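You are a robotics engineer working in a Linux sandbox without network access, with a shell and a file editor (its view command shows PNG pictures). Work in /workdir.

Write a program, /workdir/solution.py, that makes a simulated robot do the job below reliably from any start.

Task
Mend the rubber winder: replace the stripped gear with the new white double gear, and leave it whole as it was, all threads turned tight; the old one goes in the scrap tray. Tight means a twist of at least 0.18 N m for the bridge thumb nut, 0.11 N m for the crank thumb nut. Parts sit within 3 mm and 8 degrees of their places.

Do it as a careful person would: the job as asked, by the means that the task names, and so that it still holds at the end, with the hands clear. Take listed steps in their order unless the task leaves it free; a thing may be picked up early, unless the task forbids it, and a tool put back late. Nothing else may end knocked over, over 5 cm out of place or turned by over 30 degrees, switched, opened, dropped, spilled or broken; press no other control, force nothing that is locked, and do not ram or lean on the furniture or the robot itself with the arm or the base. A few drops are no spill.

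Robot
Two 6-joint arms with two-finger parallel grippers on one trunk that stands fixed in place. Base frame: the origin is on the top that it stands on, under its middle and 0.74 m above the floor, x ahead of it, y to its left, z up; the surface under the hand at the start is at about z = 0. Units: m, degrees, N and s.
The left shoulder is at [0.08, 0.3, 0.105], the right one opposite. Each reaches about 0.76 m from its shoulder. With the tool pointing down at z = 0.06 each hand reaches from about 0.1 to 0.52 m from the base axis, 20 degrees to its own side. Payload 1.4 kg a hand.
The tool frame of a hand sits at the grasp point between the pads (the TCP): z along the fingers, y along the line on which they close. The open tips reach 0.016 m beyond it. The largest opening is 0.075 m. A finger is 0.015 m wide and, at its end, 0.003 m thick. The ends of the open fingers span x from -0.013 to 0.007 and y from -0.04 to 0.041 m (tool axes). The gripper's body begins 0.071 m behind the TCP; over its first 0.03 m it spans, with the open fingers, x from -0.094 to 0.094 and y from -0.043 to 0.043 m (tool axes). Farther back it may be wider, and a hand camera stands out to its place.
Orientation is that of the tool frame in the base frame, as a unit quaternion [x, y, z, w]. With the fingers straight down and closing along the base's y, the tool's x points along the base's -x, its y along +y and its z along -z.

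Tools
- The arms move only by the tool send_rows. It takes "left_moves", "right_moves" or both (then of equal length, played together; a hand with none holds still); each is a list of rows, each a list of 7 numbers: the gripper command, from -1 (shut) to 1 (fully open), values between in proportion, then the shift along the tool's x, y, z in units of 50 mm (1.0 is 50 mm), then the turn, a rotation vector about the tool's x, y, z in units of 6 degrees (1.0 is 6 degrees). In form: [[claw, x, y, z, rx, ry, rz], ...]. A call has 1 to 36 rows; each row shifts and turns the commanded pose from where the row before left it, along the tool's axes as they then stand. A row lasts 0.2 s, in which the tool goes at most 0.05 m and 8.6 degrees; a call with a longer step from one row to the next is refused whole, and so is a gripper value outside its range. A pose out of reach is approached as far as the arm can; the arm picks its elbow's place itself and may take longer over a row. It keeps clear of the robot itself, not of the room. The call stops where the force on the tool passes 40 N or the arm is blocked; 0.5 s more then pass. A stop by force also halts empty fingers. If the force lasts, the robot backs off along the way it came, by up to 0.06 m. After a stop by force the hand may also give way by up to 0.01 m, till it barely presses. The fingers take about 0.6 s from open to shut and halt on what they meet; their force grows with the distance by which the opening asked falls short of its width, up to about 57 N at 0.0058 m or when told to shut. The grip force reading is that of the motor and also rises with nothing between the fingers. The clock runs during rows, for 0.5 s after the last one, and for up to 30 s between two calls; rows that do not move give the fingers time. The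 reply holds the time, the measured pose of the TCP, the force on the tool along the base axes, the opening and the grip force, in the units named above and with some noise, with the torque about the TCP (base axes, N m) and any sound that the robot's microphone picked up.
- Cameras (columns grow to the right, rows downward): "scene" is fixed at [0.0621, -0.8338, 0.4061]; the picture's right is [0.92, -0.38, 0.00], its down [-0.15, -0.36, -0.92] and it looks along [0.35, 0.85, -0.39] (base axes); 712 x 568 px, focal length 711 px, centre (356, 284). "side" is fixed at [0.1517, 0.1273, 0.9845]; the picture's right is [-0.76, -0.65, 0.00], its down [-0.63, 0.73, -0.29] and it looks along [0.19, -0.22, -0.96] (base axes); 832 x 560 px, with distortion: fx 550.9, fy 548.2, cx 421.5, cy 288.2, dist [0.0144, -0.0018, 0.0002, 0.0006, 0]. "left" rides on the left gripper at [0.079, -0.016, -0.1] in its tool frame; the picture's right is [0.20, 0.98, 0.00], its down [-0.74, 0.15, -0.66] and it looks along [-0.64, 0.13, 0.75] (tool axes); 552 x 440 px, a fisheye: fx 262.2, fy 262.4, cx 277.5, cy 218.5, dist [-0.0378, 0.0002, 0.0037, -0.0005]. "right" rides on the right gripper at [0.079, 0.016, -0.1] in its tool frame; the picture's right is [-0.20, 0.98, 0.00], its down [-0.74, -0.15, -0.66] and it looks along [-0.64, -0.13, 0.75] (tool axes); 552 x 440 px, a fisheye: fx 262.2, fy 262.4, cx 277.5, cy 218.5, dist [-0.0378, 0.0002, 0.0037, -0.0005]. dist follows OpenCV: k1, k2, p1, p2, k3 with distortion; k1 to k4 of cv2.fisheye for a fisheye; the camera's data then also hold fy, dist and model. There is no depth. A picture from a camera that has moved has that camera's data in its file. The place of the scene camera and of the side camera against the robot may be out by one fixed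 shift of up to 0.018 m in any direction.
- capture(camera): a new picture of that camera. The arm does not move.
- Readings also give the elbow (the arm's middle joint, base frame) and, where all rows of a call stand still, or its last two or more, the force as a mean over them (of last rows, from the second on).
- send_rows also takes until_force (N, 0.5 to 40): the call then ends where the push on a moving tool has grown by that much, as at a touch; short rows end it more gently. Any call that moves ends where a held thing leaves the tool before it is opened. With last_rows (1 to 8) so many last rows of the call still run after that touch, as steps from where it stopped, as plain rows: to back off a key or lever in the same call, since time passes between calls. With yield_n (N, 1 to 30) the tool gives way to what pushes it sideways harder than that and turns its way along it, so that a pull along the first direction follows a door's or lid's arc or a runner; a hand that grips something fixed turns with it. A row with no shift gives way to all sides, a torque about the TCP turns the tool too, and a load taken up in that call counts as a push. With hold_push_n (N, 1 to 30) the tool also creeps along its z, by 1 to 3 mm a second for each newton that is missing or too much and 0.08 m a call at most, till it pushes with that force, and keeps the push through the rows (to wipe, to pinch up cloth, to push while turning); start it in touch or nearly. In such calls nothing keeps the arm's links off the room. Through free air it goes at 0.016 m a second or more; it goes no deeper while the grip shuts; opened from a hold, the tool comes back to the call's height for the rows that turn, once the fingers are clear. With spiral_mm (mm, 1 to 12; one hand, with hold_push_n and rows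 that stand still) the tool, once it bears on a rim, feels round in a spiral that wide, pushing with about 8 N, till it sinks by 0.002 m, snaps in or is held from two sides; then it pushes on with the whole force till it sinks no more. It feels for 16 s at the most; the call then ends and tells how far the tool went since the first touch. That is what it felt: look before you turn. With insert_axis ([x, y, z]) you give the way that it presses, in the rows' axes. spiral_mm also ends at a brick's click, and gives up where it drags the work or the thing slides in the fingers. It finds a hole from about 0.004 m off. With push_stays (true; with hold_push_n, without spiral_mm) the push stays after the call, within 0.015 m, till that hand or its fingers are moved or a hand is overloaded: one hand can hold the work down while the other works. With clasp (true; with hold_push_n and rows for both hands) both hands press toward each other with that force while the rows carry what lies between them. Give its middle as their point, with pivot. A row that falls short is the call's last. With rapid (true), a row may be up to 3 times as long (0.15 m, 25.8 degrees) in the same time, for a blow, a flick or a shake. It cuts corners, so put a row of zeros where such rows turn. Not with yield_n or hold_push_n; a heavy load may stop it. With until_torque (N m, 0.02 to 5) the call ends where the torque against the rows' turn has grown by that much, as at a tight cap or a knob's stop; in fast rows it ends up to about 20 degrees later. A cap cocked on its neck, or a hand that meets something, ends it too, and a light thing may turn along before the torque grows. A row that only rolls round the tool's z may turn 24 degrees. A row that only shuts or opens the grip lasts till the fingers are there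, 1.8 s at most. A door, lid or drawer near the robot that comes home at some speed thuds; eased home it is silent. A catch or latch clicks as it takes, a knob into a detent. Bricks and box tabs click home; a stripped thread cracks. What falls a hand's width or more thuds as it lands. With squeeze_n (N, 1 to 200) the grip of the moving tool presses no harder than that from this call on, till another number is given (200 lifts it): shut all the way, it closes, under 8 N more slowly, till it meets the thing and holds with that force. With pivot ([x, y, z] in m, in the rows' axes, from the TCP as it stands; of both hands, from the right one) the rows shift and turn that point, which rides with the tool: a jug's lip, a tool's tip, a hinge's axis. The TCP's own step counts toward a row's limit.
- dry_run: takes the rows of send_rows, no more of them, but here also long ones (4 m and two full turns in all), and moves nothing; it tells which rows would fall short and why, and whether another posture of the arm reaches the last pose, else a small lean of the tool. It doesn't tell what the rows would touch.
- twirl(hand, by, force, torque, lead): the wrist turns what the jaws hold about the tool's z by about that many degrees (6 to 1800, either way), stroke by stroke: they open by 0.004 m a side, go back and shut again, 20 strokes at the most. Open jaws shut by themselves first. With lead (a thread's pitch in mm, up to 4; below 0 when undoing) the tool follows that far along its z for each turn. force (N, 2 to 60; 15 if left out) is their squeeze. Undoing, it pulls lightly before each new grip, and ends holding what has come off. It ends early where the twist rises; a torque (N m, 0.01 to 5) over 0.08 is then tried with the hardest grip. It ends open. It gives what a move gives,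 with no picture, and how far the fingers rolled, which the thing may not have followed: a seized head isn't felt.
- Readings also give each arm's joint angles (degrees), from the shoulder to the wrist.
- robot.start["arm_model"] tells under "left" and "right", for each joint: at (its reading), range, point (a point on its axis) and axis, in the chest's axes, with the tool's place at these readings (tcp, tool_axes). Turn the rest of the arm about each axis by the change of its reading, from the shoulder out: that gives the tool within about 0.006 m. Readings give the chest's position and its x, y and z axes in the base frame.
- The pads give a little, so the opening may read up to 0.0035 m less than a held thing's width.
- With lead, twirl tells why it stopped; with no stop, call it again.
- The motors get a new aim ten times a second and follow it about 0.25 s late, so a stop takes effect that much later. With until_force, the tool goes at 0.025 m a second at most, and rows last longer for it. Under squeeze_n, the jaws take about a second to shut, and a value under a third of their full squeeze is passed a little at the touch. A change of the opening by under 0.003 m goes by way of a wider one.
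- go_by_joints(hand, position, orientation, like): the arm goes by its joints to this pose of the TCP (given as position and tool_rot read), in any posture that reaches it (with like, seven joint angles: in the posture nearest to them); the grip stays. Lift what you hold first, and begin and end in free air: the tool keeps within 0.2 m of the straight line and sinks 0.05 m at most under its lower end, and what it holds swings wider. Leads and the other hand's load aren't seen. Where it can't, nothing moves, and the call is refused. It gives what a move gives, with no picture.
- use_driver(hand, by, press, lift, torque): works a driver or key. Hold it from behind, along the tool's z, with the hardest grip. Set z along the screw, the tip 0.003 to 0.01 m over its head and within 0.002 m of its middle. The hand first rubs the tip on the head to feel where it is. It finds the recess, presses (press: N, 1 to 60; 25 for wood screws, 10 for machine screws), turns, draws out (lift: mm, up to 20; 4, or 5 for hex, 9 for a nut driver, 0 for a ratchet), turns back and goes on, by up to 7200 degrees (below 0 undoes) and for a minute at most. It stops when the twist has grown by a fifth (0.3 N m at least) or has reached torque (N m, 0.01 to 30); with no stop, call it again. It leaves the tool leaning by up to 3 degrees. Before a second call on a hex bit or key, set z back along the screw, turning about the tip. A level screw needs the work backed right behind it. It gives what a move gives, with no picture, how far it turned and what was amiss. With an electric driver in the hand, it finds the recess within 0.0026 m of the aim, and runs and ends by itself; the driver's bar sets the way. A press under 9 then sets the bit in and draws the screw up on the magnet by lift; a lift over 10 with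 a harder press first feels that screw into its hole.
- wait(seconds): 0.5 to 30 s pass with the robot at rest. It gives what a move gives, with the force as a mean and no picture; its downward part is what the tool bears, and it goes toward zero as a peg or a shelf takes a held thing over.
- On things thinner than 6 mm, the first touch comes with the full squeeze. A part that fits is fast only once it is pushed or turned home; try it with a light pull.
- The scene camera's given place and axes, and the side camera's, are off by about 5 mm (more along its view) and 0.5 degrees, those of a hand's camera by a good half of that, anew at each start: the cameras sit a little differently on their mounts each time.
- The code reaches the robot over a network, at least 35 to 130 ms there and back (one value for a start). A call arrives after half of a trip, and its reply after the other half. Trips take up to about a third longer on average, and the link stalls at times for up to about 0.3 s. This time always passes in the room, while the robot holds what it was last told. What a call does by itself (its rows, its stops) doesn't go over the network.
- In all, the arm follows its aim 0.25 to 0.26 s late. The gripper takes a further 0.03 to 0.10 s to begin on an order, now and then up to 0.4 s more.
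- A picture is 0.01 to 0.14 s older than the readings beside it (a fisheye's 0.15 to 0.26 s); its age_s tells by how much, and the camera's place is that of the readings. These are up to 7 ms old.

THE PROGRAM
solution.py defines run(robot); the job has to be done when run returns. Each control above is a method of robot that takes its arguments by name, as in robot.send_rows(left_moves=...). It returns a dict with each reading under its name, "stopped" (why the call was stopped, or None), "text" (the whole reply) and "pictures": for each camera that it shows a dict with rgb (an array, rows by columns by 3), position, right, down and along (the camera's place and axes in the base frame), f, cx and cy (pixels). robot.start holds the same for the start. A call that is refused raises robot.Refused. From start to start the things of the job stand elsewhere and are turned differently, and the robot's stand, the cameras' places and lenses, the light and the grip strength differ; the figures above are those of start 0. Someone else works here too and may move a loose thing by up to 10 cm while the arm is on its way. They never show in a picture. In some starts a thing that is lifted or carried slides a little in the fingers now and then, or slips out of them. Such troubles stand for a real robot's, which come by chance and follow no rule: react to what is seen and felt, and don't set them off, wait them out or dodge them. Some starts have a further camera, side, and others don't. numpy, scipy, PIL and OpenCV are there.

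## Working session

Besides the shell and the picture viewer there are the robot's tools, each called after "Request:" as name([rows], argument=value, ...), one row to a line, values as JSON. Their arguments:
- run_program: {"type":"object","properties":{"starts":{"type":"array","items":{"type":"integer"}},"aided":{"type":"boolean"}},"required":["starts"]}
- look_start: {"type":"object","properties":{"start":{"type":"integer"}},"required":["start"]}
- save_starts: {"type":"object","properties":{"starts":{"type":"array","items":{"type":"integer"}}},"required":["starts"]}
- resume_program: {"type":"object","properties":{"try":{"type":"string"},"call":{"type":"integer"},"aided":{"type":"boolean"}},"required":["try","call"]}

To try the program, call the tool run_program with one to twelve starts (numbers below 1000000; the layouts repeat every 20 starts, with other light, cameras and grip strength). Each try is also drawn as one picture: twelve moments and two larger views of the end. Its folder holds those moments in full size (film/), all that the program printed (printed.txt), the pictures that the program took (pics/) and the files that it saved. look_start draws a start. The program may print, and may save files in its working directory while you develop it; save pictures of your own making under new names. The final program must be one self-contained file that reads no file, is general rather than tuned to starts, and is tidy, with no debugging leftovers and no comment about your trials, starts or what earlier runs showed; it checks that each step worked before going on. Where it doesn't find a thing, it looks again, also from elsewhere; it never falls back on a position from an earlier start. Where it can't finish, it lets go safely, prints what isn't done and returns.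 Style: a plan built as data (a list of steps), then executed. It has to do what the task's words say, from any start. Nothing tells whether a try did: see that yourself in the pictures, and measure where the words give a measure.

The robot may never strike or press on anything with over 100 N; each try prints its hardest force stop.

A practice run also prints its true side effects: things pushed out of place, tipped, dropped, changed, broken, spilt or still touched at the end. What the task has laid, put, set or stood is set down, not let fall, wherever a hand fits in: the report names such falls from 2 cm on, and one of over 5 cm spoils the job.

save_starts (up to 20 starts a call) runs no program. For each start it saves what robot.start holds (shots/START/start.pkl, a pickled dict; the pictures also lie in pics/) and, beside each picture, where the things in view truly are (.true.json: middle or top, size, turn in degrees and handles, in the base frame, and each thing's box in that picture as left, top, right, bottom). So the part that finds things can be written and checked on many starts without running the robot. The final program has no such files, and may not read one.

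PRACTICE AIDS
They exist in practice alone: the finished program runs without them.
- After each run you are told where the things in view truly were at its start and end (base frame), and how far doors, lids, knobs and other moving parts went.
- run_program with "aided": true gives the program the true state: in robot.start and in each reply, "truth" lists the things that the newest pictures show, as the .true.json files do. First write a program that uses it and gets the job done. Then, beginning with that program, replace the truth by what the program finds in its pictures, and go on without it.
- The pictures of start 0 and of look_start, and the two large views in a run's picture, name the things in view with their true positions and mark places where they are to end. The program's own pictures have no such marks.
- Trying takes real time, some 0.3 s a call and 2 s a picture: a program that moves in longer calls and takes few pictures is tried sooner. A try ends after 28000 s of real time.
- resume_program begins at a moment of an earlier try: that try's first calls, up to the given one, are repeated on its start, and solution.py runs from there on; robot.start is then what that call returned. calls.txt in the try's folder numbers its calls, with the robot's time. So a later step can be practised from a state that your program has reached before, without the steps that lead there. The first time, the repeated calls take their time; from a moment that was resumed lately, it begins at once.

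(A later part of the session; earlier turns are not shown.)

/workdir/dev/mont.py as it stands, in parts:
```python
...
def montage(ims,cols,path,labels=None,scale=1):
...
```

```bash
cd /workdir; ls; ls dev runs; cat dev/kin.py dev/mot.py dev/vis.py dev/edge.py
```

```text
dev
pics
runs
shots
solution.py
start0
dev:
S3.pkl
S6_0.pkl
S6_3.pkl
S6_6.pkl
__pycache__
edge.py
kin.py
mont.py
mot.py
orth.py
plot.py
t1.py
t10.py
t2.py
t3.py
t4.py
t5.py
t6.py
t7.py
t8.py
t9.py
views1.py
vis.py

runs:
002_start0
003_start0
004_start0
005_start1
005_start2
005_start3
006_start0
006_start3
006_start6
import numpy as np
from scipy.spatial.transform import Rotation as Rot
J6=[0,1,3,4,5,6]
def rotvec(v): return Rot.from_rotvec(v).as_matrix()
def logrot(R): return Rot.from_matrix(R).as_rotvec()
def T(R,p):
    M=np.eye(4); M[:3,:3]=R; M[:3,3]=p; return M
def inv(M): return T(M[:3,:3].T,-M[:3,:3].T@M[:3,3])
DOWN=np.diag([-1.,1,-1])
class Kin:
    def __init__(s,start,hand):
        m=start['arm_model'][hand]; c=np.array([0,0,0.105])
        s.q0=np.radians(np.array(m['at'])[J6]); s.lim=np.radians(np.array(m['range'])[J6])
        s.pt=np.array(m['point'])[J6]+c; a=np.array(m['axis'],float)[J6]; s.ax=a/np.linalg.norm(a,axis=1)[:,None]
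        s.T0=T(Rot.from_matrix(np.array(m['tool_axes']).T).as_matrix(),np.array(m['tcp'])+c)
    def fk(s,q,jac=False):
        M=np.eye(4); A=[];P=[]
        for i in range(6):
            A.append(M[:3,:3]@s.ax[i]); P.append(M[:3,:3]@s.pt[i]+M[:3,3])
            R=rotvec(s.ax[i]*(q[i]-s.q0[i])); M=M@T(R,s.pt[i]-R@s.pt[i])
        M=M@s.T0
        if not jac: return M
        A=np.array(A);P=np.array(P)
        return M,np.vstack([np.cross(A,M[:3,3]-P).T,A.T])
    def ik(s,G,q=None):
        q=(s.q0 if q is None else q).copy()
        for _ in range(60):
            M,J=s.fk(q,True)
            e=np.r_[G[:3,3]-M[:3,3],logrot(G[:3,:3]@M[:3,:3].T)]
            if np.abs(e).max()<1e-6: return q
            d=np.linalg.solve(J.T@J+1e-6*np.eye(6),J.T@e); q+=d*min(1,0.4/np.abs(d).max())
        return None
    def margin(s,G):
        q=s.ik(G)
        if q is None: return -99
        return np.degrees(np.minimum(q-s.lim[:,0],s.lim[:,1]-q).min())
def pose(p,yaw=0,lean=0,toward=0):
    """yaw about base z; fingers lean by `lean` toward base direction `toward`"""
    t=np.radians(toward)
    return T(rotvec(np.radians(lean)*np.array([np.sin(t),-np.cos(t),0]))@rotvec([0,0,np.radians(yaw)])@DOWN,np.array(p,float))
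import numpy as np, pickle
from kin import *
class Arm:
    def __init__(s,robot,hand):
        s.r=robot; s.h=hand; s.k=Kin(robot.start,hand); s.take(robot.start); s.cmd=s.M.copy(); s.claw=1.0; s.shots=[]
    def take(s,r):
        s.last=r; h=s.h
        s.M=T(Rot.from_quat(r[h+'_tool_rot']).as_matrix(),np.array(r[h+'_position']))
        s.q=np.radians(np.array(r[h+'_joint angles'])[J6]); s.F=np.array(r.get(h+'_mean force',r[h+'_wrist_force'])); s.Tq=np.array(r[h+'_wrist_torque']); s.open=r[h+'_opening']
    def rows(s,poses):
        out=[];c=s.cmd
        for G in poses:
            D=inv(c)@G; out.append([s.claw,*(D[:3,3]/0.05),*(np.degrees(logrot(D[:3,:3]))/6)]); c=G
        return [[float(x) for x in r] for r in out]
    def send(s,poses,**kw):
        for i in range(0,len(poses),36):
            r=s.r.send_rows(**{s.h+'_moves':s.rows(poses[i:i+36])},**kw); s.cmd=poses[i:i+36][-1]; s.take(r)
            if r['stopped']: print('STOP',r['stopped']); break
        return r
    def line(s,A,B,step=0.03,ang=7):
        w=logrot(B[:3,:3]@A[:3,:3].T); d=B[:3,3]-A[:3,3]
        n=int(max(1,np.ceil(np.linalg.norm(d)/step),np.ceil(np.degrees(np.linalg.norm(w))/ang)))
        return [T(rotvec(w*i/n)@A[:3,:3],A[:3,3]+d*i/n) for i in range(1,n+1)]
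    def go(s,*Gs,step=0.03,hold=2,**kw):
        P=[];A=s.cmd
        for G in Gs: P+=s.line(A,G,step); A=G
        m=min(s.k.margin(p) for p in P)
        if m<0.3: print('margin!',m)
        return s.send(P+[A]*hold,**kw)
    def snap(s,tag='',cam=None):
        p=s.r.capture(camera=cam or s.h)['pictures'][cam or s.h]
        s.shots.append(dict(tag=tag,pic=p,M=s.M,q=s.q,cmd=s.cmd,F=s.F,Tq=s.Tq,open=s.open,hand=s.h)); return p
import numpy as np, cv2
from scipy import ndimage as ndi
from kin import *
MAT_Z=0.009
PITCH=0.02
class View:
    def __init__(s,pic):
        s.rgb=pic['rgb']; s.f=np.array([pic['f'],pic.get('fy',pic['f'])]); s.c=np.array([pic['cx'],pic['cy']])-0.5
        s.k=np.array(pic['dist']); s.read=T(Rot.from_matrix(np.array([pic['right'],pic['down'],pic['along']]).T).as_matrix(),pic['position']); s.C=s.read.copy()
    def bend(s,t):
        t2=t*t; k=s.k
        return t*(1+t2*(k[0]+t2*(k[1]+t2*(k[2]+t2*k[3]))))
    def pix(s,P):
        r=np.hypot(P[...,0],P[...,1])+1e-12
        return P[...,:2]*(s.bend(np.arctan2(r,P[...,2]))/r)[...,None]*s.f+s.c
    def proj(s,P,C=None):
        C=s.C if C is None else C
        return s.pix((np.asarray(P)-C[:3,3])@C[:3,:3])
    def ray(s,uv):
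        m=(np.asarray(uv,float)-s.c)/s.f; d=np.hypot(m[...,0],m[...,1])+1e-12; t=d.copy()
        for _ in range(6): t=t*d/s.bend(t)
        return np.concatenate([m*(np.sin(t)/d)[...,None],np.cos(t)[...,None]],-1)
    def hit(s,uv,z,C=None):
        C=s.C if C is None else C
        d=s.ray(uv)@C[:3,:3].T
        return C[:3,3]+d*((z-C[2,3])/np.minimum(d[...,2],-1e-6))[...,None]
def ridges(v,sig=1.0):
    rgb=v.rgb.astype(np.float32); g=np.log(rgb.mean(2)+10)
    D=lambda a,b: ndi.gaussian_filter(g,sig,order=(b,a))
    gx,gy,gxx,gxy,gyy=D(1,0),D(0,1),D(2,0),D(1,1),D(0,2)
    h=np.hypot((gxx-gyy)/2,gxy); lo=(gxx+gyy)/2-h; hi=lo+2*h
    a=0.5*np.arctan2(2*gxy,gxx-gyy)+np.pi/2; nx,ny=np.cos(a),np.sin(a)
    t=-(gx*nx+gy*ny)/np.minimum(lo,-1e-6)
    b=cv2.GaussianBlur(rgb,(0,0),1.5); sat=(b.max(2)-b.min(2))/(b.max(2)+5)
    gs=ndi.gaussian_filter(g,1.5)
    flat=(ndi.maximum_filter(gs,7)-ndi.minimum_filter(gs,7))<0.22
    ok=(np.abs(t*nx)<0.55)&(np.abs(t*ny)<0.55)&(lo<-0.006)&(np.abs(hi)<-0.5*lo)&flat&(ndi.maximum_filter(sat,5)<0.3)&(b.max(2)>35)
    ok[:3]=ok[-3:]=False; ok[:,:3]=ok[:,-3:]=False
    y,x=np.nonzero(ok); n=np.stack([nx[ok],ny[ok]],1)
    return np.stack([x,y],1)+n*t[ok][:,None], np.stack([-n[:,1],n[:,0]],1), -lo[ok]
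GRID0=np.array([0.01,0.0])
def grid_fit(v,C,slack=8.0,verbose=False):
    """camera pose in the winder's frame from the mat's lines; xy is taken in the cell nearest to C"""
    if not hasattr(v,'rid'): v.rid=ridges(v)
    uv,tan,w=v.rid
    r=v.ray(uv); r2=v.ray(uv+tan); n=np.cross(r,r2); n/=np.linalg.norm(n,axis=1)[:,None]
    R=C[:3,:3].copy(); p=C[:3,3].copy(); w=np.minimum(w,0.03)/0.03
    d=r@R.T; keep=(d[:,2]<-0.35)
    r,n,w=r[keep],n[keep],w[keep]
    for s in np.radians([slack,slack,5,4,3,3,2,2,2]):
        m=n@R.T; ax=(np.abs(m[:,1])<np.abs(m[:,0])).astype(int); e=m[np.arange(len(m)),ax]
        J=np.cross(m,np.eye(3)[ax]); k=w/(1+(e/s)**2)**2
        R=rotvec(-np.linalg.solve((J.T*k)@J+1e-3*np.eye(3),(J.T*k)@e))@R
    good=np.abs(e)<np.radians(12); r,w,fam=r[good],w[good],1-ax[good]
    d=r@R.T; good=d[:,2]<-0.35; r,w,fam,d=r[good],w[good],fam[good],d[good]
    i=np.arange(len(d)); u=d[i,fam]/-d[:,2]; near=w*d[:,2]**4
    hs=(p[2]-MAT_Z)+np.arange(-0.03,0.0301,0.0005); hs=hs[hs>0.04]
    Z=np.array([np.exp(2j*np.pi/PITCH*np.outer(hs,u[fam==a]))@near[fam==a] for a in (0,1)])
    b=np.abs(Z).sum(0).argmax(); p[2]=hs[b]+MAT_Z
    p[:2]+=(GRID0-np.angle(Z[:,b])/(2*np.pi)*PITCH-p[:2]+PITCH/2)%PITCH-PITCH/2
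    E=np.eye(3)[fam]; L=np.eye(3)[1-fam]
    for s in [4,3,2,1.5,1,0.8,0.6,0.5,0.5,0.5]:
        d=r@R.T; X=p+d*((MAT_Z-p[2])/d[:,2])[:,None]
        off=(X[i,fam]-GRID0[fam]+PITCH/2)%PITCH-PITCH/2
        A=X-E*off[:,None]-p; N=np.cross(L,A); l=np.linalg.norm(N,axis=1); N/=l[:,None]
        e=(N*d).sum(1)*262
        J=np.hstack([np.cross(L,d)/l[:,None],np.cross(d,N)])*262
        k=w*(l<0.32)*np.minimum(1,(0.2/l)**2)/(1+(e/s)**2)**2
        H=(J.T*k)@J; x=-np.linalg.solve(H+1e-3*np.eye(6),(J.T*k)@e)
        p+=x[:3]; R=rotvec(x[3:])@R
    p[:2]-=np.round((p-C[:3,3])[:2]/PITCH)*PITCH
    inl=(np.abs(e)<0.7)&(l<0.32)
    info=dict(n=[int((inl&(fam==a)).sum()) for a in (0,1)],frac=float(w[inl].sum()/w[l<0.32].sum()),rms=float(np.sqrt(np.mean(e[inl]**2))),sd=np.sqrt(np.diag(np.linalg.inv(H)))*0.3)
    if verbose: info['pts']=(v.pix(r),e,fam,inl)
    return T(R,p),info
from vis import *
def shift(x): return T(rotvec(x[3:]),x[:3])
def slopes(v):
    if not hasattr(v,'gx'):
        g=np.sqrt(v.rgb.astype(np.float32)/255+0.02)
        v.gx=ndi.gaussian_filter(g,(0.9,0.9,0),order=(0,1,0)); v.gy=ndi.gaussian_filter(g,(0.9,0.9,0),order=(1,0,0))
    return v.gx,v.gy
def sample(im,uv):
    u=uv.reshape(-1,uv.shape[-2],2).astype(np.float32)
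    return cv2.remap(im,u,None,cv2.INTER_LINEAR).reshape(uv.shape[:-1]+im.shape[2:])
def response(v,uv,n,sign=0):
    gx,gy=slopes(v); a,b=sample(gx,uv),sample(gy,uv)
    nx,ny=n[...,0:1].astype(np.float32),n[...,1:2].astype(np.float32)
    across=a*nx+b*ny; along=np.linalg.norm(a*ny-b*nx,axis=-1)
    r=np.linalg.norm(across,axis=-1) if not sign else sign*across.sum(-1)/np.sqrt(3)
    return np.maximum(r-0.7*along,0)
def normals(v,C,P,D):
    uv=v.proj(P,C); t=v.proj(P+D*1e-4,C)-uv; t/=np.linalg.norm(t,axis=-1,keepdims=True)+1e-12
    return uv,np.stack([t[...,1],-t[...,0]],-1)
def nearest_edges(v,uv,n,reach,sign=0):
    s=np.arange(-reach-0.5,reach+0.51,0.5)
    r=response(v,uv[:,None]+s[None,:,None]*n[:,None],n[:,None],sign)
    a,b,c=r[:,:-2],r[:,1:-1],r[:,2:]
    off=s[1:-1]+0.25*(a-c)/np.minimum(a-2*b+c,-1e-9)
    w=np.where((b>=a)&(b>c),b/(b+0.02),0)*np.exp(-0.5*(s[1:-1]/reach)**2)
    k=w.argmax(1); i=np.arange(len(k))
    return np.where(w[i,k]>0,off[i,k],0),np.where(w[i,k]>0,b[i,k],0)
def stroke(pts,step=0.0007):
    P=[];D=[]
    for a,b in zip(pts[:-1],pts[1:]):
        l=np.linalg.norm(b-a); m=max(1,int(round(l/step)))
        P.append(a+np.outer((np.arange(m)+0.5)/m,b-a)); D.append(np.tile((b-a)/l,(m,1)))
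    return np.vstack(P),np.vstack(D)
FINGER=np.array([[6,14,-28],[6,6.7,-11.5],[5.5,2.2,15.3],[5.5,0,15.3],[-6,0,15.3],[-20,0,0],[-30,0,-17]])*1e-3
def finger_outline(opening,F=FINGER):
    out=[]
    for s in (1,-1):
        pts=(F+[0,opening/2,0])*[1,s,1]
        out.append(stroke(pts if s>0 else pts[::-1]))
    return np.vstack([o[0] for o in out]),np.vstack([o[1] for o in out])
def fit_mount(v,X0,opening,F=FINGER):
    P,D=finger_outline(opening,F); uv,n=normals(v,X0,P,D)
    g=np.arange(-0.007,0.0071,0.0007); d=np.array([[a,b,c] for a in g for b in g for c in g[2:-2:2]])@X0[:3,:3].T
    score=response(v,v.proj(P[None,::2]-d[:,None],X0),n[None,::2],SG); score=(score/(score+0.02)).mean(1)
    X=X0.copy(); X[:3,3]+=d[score.argmax()]
    for reach in (2.5,2,1.5,1.5,1.5):
        uv,n=normals(v,X,P,D); e,b=nearest_edges(v,uv,n,reach,SG)
        J=np.stack([((v.proj(P-dd,X)-uv)*n).sum(1)/1e-4 for dd in np.eye(3)*1e-4],1)
        w=b/(b+0.02)/(1+(e/(0.4*reach))**2)
        X[:3,3]+=np.linalg.solve((J.T*w)@J,(J.T*w)@e)
    return X,score.max(),e,b
SG=-1
```

```bash
cd /workdir; cat dev/orth.py dev/mont.py dev/plot.py; cat solution.py; cat shots/0/pics/*scene.true.json | head -c 5000
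```

```text
from vis import *
from mont import *
def ortho(v,C,axes,fixed,ra,rb,res=0.0002,tick=0.01,gamma=0.7):
    """axes like 'yx': image columns run along -y (robot's right), rows along -x / -z"""
    a=np.arange(ra[1],ra[0],-res); b=np.arange(rb[1],rb[0],-res)
    A,B=np.meshgrid(a,b); P=np.full(A.shape+(3,),float(fixed)); P[...,'xyz'.index(axes[0])]=A; P[...,'xyz'.index(axes[1])]=B
    uv=v.proj(P,C).astype(np.float32)
    im=cv2.remap(v.rgb,uv[...,0],uv[...,1],cv2.INTER_CUBIC); im=(255*(im/255.)**gamma).astype(np.uint8)
    if tick:
        for x in np.arange(np.ceil(ra[0]/tick),ra[1]/tick)*tick:
            c=int(round((ra[1]-x)/res)); cv2.putText(im,'%d'%round(x*1e3),(c-10,im.shape[0]-4),0,0.33,(0,255,255),1)
            for y in np.arange(np.ceil(rb[0]/tick),rb[1]/tick)*tick:
                r=int(round((rb[1]-y)/res)); im[max(r-1,0):r+1,max(c-1,0):c+1]=(0,255,0)
        for y in np.arange(np.ceil(rb[0]/tick),rb[1]/tick)*tick:
            cv2.putText(im,'%d'%round(y*1e3),(1,int((rb[1]-y)/res)+4),0,0.33,(0,255,255),1)
    return im
import sys,pickle,cv2,numpy as np
def montage(ims,cols,path,labels=None,scale=1):
    h,w=ims[0].shape[:2]; rows=-(-len(ims)//cols); W=np.zeros((rows*h,cols*w,3),np.uint8)
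    for i,im in enumerate(ims):
        im=np.ascontiguousarray(im)
        if labels: cv2.putText(im,str(labels[i]),(4,16),0,0.55,(0,255,0),1,cv2.LINE_AA)
        W[i//cols*h:i//cols*h+h,i%cols*w:i%cols*w+w]=im
    if scale!=1: W=cv2.resize(W,None,fx=scale,fy=scale,interpolation=cv2.INTER_AREA if scale<1 else cv2.INTER_CUBIC)
    cv2.imwrite(path,W[...,::-1])
import numpy as np, cv2
COL=[(255,0,0),(0,140,0),(0,0,255),(200,120,0),(160,0,200),(0,160,160),(0,0,0)]
def plot(series,w=420,h=280,title='',dots=True):
    im=np.full((h,w,3),255,np.uint8)
    xs=np.concatenate([np.asarray(s[0],float) for s in series]); ys=np.concatenate([np.asarray(s[1],float) for s in series])
    x0,x1,y0,y1=xs.min(),xs.max()+1e-9,ys.min(),ys.max()+1e-9
    fx=lambda x:(45+(x-x0)/(x1-x0)*(w-55)); fy=lambda y:(h-20-(y-y0)/(y1-y0)*(h-40))
    def ticks(a,b):
        s=10**np.floor(np.log10((b-a)/3)); s*=1 if (b-a)/s<8 else 2 if (b-a)/s<15 else 5
        return np.arange(np.ceil(a/s),b/s)*s
    for t in ticks(x0,x1): cv2.line(im,(int(fx(t)),20),(int(fx(t)),h-20),(225,225,225)); cv2.putText(im,'%g'%round(t,6),(int(fx(t))-10,h-5),0,0.35,(0,0,0))
    for t in ticks(y0,y1): cv2.line(im,(45,int(fy(t))),(w-10,int(fy(t))),(225,225,225)); cv2.putText(im,'%g'%round(t,6),(2,int(fy(t))+4),0,0.35,(0,0,0))
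    for s,c in zip(series,COL*5):
        P=np.stack([fx(np.asarray(s[0],float)),fy(np.asarray(s[1],float))],1).astype(np.int32)
        if len(s)<3: cv2.polylines(im,[P],False,c,1,cv2.LINE_AA)
        if dots:
            for p in P: cv2.circle(im,tuple(int(x) for x in p),2,c,-1)
    cv2.putText(im,title,(50,14),0,0.45,(0,0,0))
    return im
import sys; sys.path.insert(0,'/workdir/dev')
from mot import *
def run(robot):
    a=Arm(robot,'right')
    a.go(pose([0.40,-0.42,0.12],0,0,0),pose([0.40,-0.42,0.07],0,0,0))
    q=a.k.ik(a.cmd)
    for r in (0,-40,-80,-40,0,40,80,40,0):
        q1=q.copy(); q1[5]+=np.radians(r); a.go(a.k.fk(q1),hold=3); a.snap('roll')
    for c in (0.5,0,-0.5,-0.95):
        a.claw=c; a.send([a.cmd]*4); a.snap('claw')
    for z in (0.04,0.034,0.03,0.026,0.022,0.018,0.014,0.01,0.006,0.03,0.07):
        a.go(pose([0.40,-0.42,z],0,0,0),hold=3); a.snap('touch'); print(z,np.round(a.M[:3,3],4),a.F)
    pickle.dump(a.shots,open('shots.pkl','wb'))
{"time_s": 0.0, "things": [{"name": "pinion", "centre": [0.355, -0.12, 0.068], "size": [0.023, 0.023, 0.03], "yaw": -90.0, "tilt": 0, "foot_top_z": [0.053, 0.083], "box": [332, 300, 344, 314]}, {"name": "white double gear", "centre": [0.273, -0.405, 0.019], "size": [0.063, 0.063, 0.02], "yaw": 171.0, "tilt": 0, "foot_top_z": [0.009, 0.029], "box": [338, 478, 415, 537]}, {"name": "drive gear", "centre": [0.355, -0.2, 0.082], "size": [0.063, 0.063, 0.058], "yaw": -90.0, "tilt": 0, "foot_top_z": [0.053, 0.111], "box": [339, 313, 395, 345]}, {"name": "gear bridge", "centre": [0.355, -0.171, 0.086], "size": [0.18, 0.036, 0.005], "yaw": -90.0, "tilt": 0, "foot_top_z": [0.084, 0.089], "box": [318, 273, 407, 341]}, {"name": "crank", "centre": [0.355, -0.174, 0.115], "size": [0.07, 0.02, 0.051], "yaw": -90.0, "tilt": 2, "foot_top_z":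 [0.088, 0.142], "box": [343, 249, 378, 313]}, {"name": "bridge thumb nut", "centre": [0.355, -0.094, 0.096], "size": [0.026, 0.026, 0.014], "yaw": -90.0, "tilt": 0, "foot_top_z": [0.089, 0.103], "box": [322, 262, 344, 279]}, {"name": "bridge thumb nut", "centre": [0.355, -0.248, 0.096], "size": [0.026, 0.026, 0.014], "yaw": -90.0, "tilt": 0, "foot_top_z": [0.089, 0.103], "box": [375, 311, 401, 332]}, {"name": "crank thumb nut", "centre": [0.355, -0.2, 0.123], "size": [0.022, 0.022, 0.014], "yaw": -90.0, "tilt": 0, "foot_top_z": [0.116, 0.13], "box": [359, 271, 380, 290]}, {"name": "stripped gear", "centre": [0.355, -0.16, 0.063], "size": [0.063, 0.063, 0.02], "yaw": -90.0, "tilt": 0, "foot_top_z": [0.053, 0.073], "box": [329, 309, 352, 337]}, {"name": "scrap tray", "top": [0.325, 0.16, 0.013], "size": [0.12, 0.09], "yaw": -90.0}, {"name": "winder frame", "centre": [0.355, -0.17, 0.071], "size": [0.19, 0.1, 0.123], "yaw": -90.0, "tilt": 0, "foot_top_z": [0.009, 0.132], "box": [291, 264, 436, 415]}, {"name": "winder board", "centre": [0.395, -0.17, 0.014], "size": [0.86, 0.36, 0.027], "yaw": -90.0, "tilt": 0, "foot_top_z": [0.0, 0.027], "box": [180, 233, 712, 568]}, {"name": "scrap tray", "centre": [0.325, 0.16, 0.022], "size": [0.13, 0.1, 0.025], "yaw": -90.0, "tilt": 0, "foot_top_z": [0.009, 0.034], "box": [215, 240, 300, 290]}, {"name": "winder leaflet", "centre": [0.685, -0.17, 0.133], "size": [0.42, 0.193, 0.265], "yaw": -90.0, "tilt": 0, "foot_top_z": [0.0, 0.265], "box": [454, 105, 712, 421]}, {"name": "ring weight", "centre": [0.335, -0.71, 0.01], "size": [0.032, 0.032, 0.02], "yaw": -90.0, "tilt": 0, "foot_top_z": [0.0, 0.02]}, {"name": "ring weight", "centre": [0.27, -0.71, 0.01], "size": [0.032, 0.032, 0.02], "yaw": -90.0, "tilt": 0, "foot_top_z": [0.0, 0.02]}]}
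```

View /workdir/start0/pics/000_scene.png

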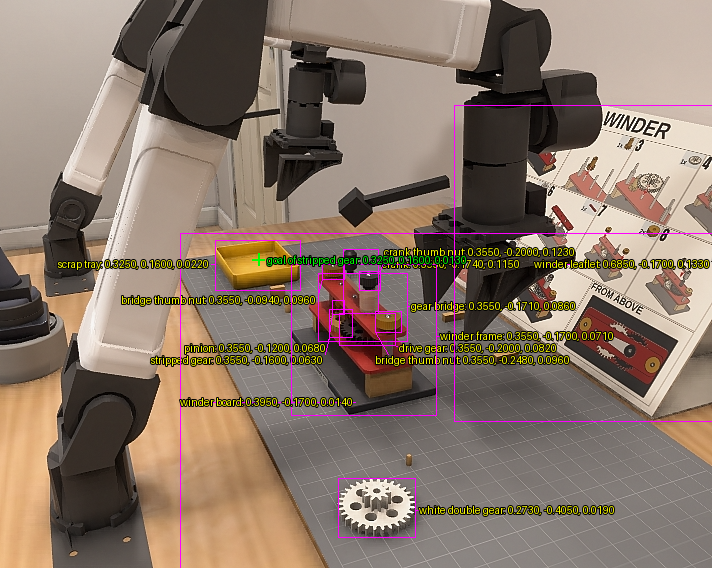

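View /workdir/start0/pics/000_side.png

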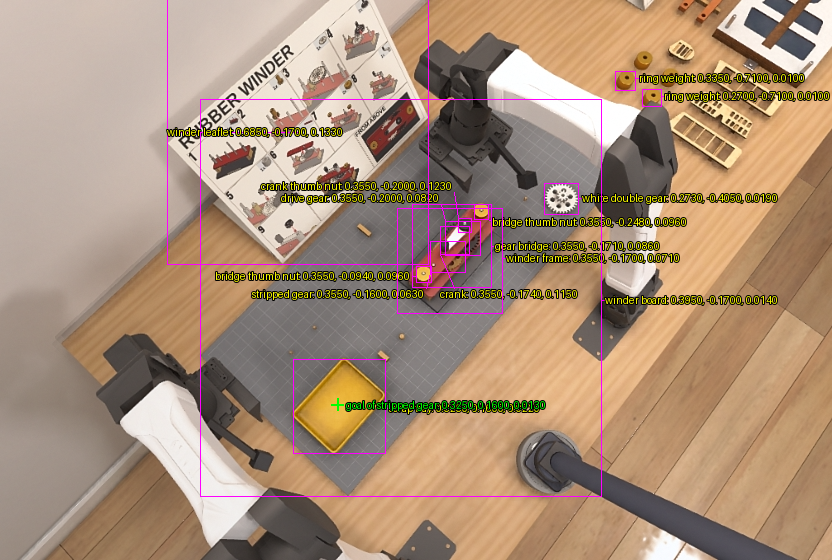

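```bash
cd /workdir/dev; cat > m1.py <<'E'
import pickle
from orth import *
S=pickle.load(open('S3.pkl','rb'))
print(S[0].keys())
for i,s in enumerate(S): print(i,s['tag'],np.round(s['C'][:3,3]*1e3),np.round(s['C'][:3,2],2))
montage([s['pic']['rgb'][::-1,::-1] for s in S[:12]],3,'/workdir/pics/m1.png',list(range(12)))
montage([s['pic']['rgb'][::-1,::-1] for s in S[12:24]],3,'/workdir/pics/m2.png',list(range(12,24)))
E
python3 m1.py; cat t9.py | head -60
```

```text
dict_keys(['tag', 'pic', 'M', 'q', 'cmd', 'F', 'Tq', 'open', 'hand', 'C'])
0 0 [-67. -61. 267.] [ 0.84 -0.12 -0.53]
1 1 [-59.  19. 260.] [ 0.88 -0.12 -0.46]
2 2 [-98.  14. 268.] [ 0.84 -0.09 -0.54]
3 3 [-162.   14.  247.] [ 0.83 -0.08 -0.55]
4 4 [-185.   22.  140.] [ 0.97 -0.12 -0.23]
5 5 [-193.   22.   92.] [ 0.97 -0.12 -0.21]
6 6 [-189.   21.  169.] [ 0.8  -0.12 -0.59]
7 7 [-184.   20.  260.] [ 0.84 -0.08 -0.54]
8 8 [-89. -66. 267.] [ 0.63  0.55 -0.54]
9 9 [-33. -86. 278.] [ 0.22  0.73 -0.65]
10 10 [ -47. -211.  286.] [ 0.35  0.64 -0.68]
11 11 [ -33. -220.  196.] [ 0.25  0.64 -0.72]
12 12 [ -24. -251.  158.] [ 0.2   0.64 -0.74]
13 13 [ -92. -217.  262.] [ 0.74  0.38 -0.56]
14 14 [-110.   23.  272.] [ 0.79 -0.17 -0.59]
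15 15 [-55.  75. 290.] [ 0.41 -0.55 -0.72]
16 16 [-21.  77. 301.] [ 0.15 -0.58 -0.8 ]
17 17 [  5. -17. 241.] [ 0.97 -0.08 -0.22]
18 18 [ 55.  10. 156.] [ 0.85 -0.09 -0.52]
19 19 [ 33.   6. 248.] [ 0.97 -0.06 -0.25]
20 20 [-106.  147.  267.] [ 0.87  0.07 -0.49]
21 21 [-111.  190.  183.] [ 0.79  0.02 -0.61]
22 22 [-37. 193. 176.] [ 0.86  0.06 -0.5 ]
23 23 [-115.  112.  253.] [ 0.83  0.41 -0.37]
24 24 [-132.   14.  275.] [ 0.85 -0.03 -0.53]
25 25 [-133. -175.  269.] [ 0.83 -0.15 -0.54]
26 26 [-116. -177.  167.] [ 0.7  -0.13 -0.71]
27 27 [-160. -219.  155.] [ 0.68 -0.14 -0.73]
28 28 [-161. -219.  211.] [ 0.68 -0.13 -0.72]
import sys; sys.path.insert(0,'dev')
from orth import *
import edge
from edge import *
np.set_printoptions(precision=2,suppress=True,linewidth=200)
for sg in (1,-1):
  edge.SG=sg
  for st in (0,3,6):
    S,X=pickle.load(open(f'dev/S6_{st}.pkl','rb'))
    for s in S[2:3]+S[8:10]:
        Xt,sc,e,b=fit_mount(View(s['pic']),X,s['open']); print(sg,st,s['open'],(Xt-X)[:3,3]*1e3,round(sc,2),e.std().round(2),np.median(b).round(3))
```

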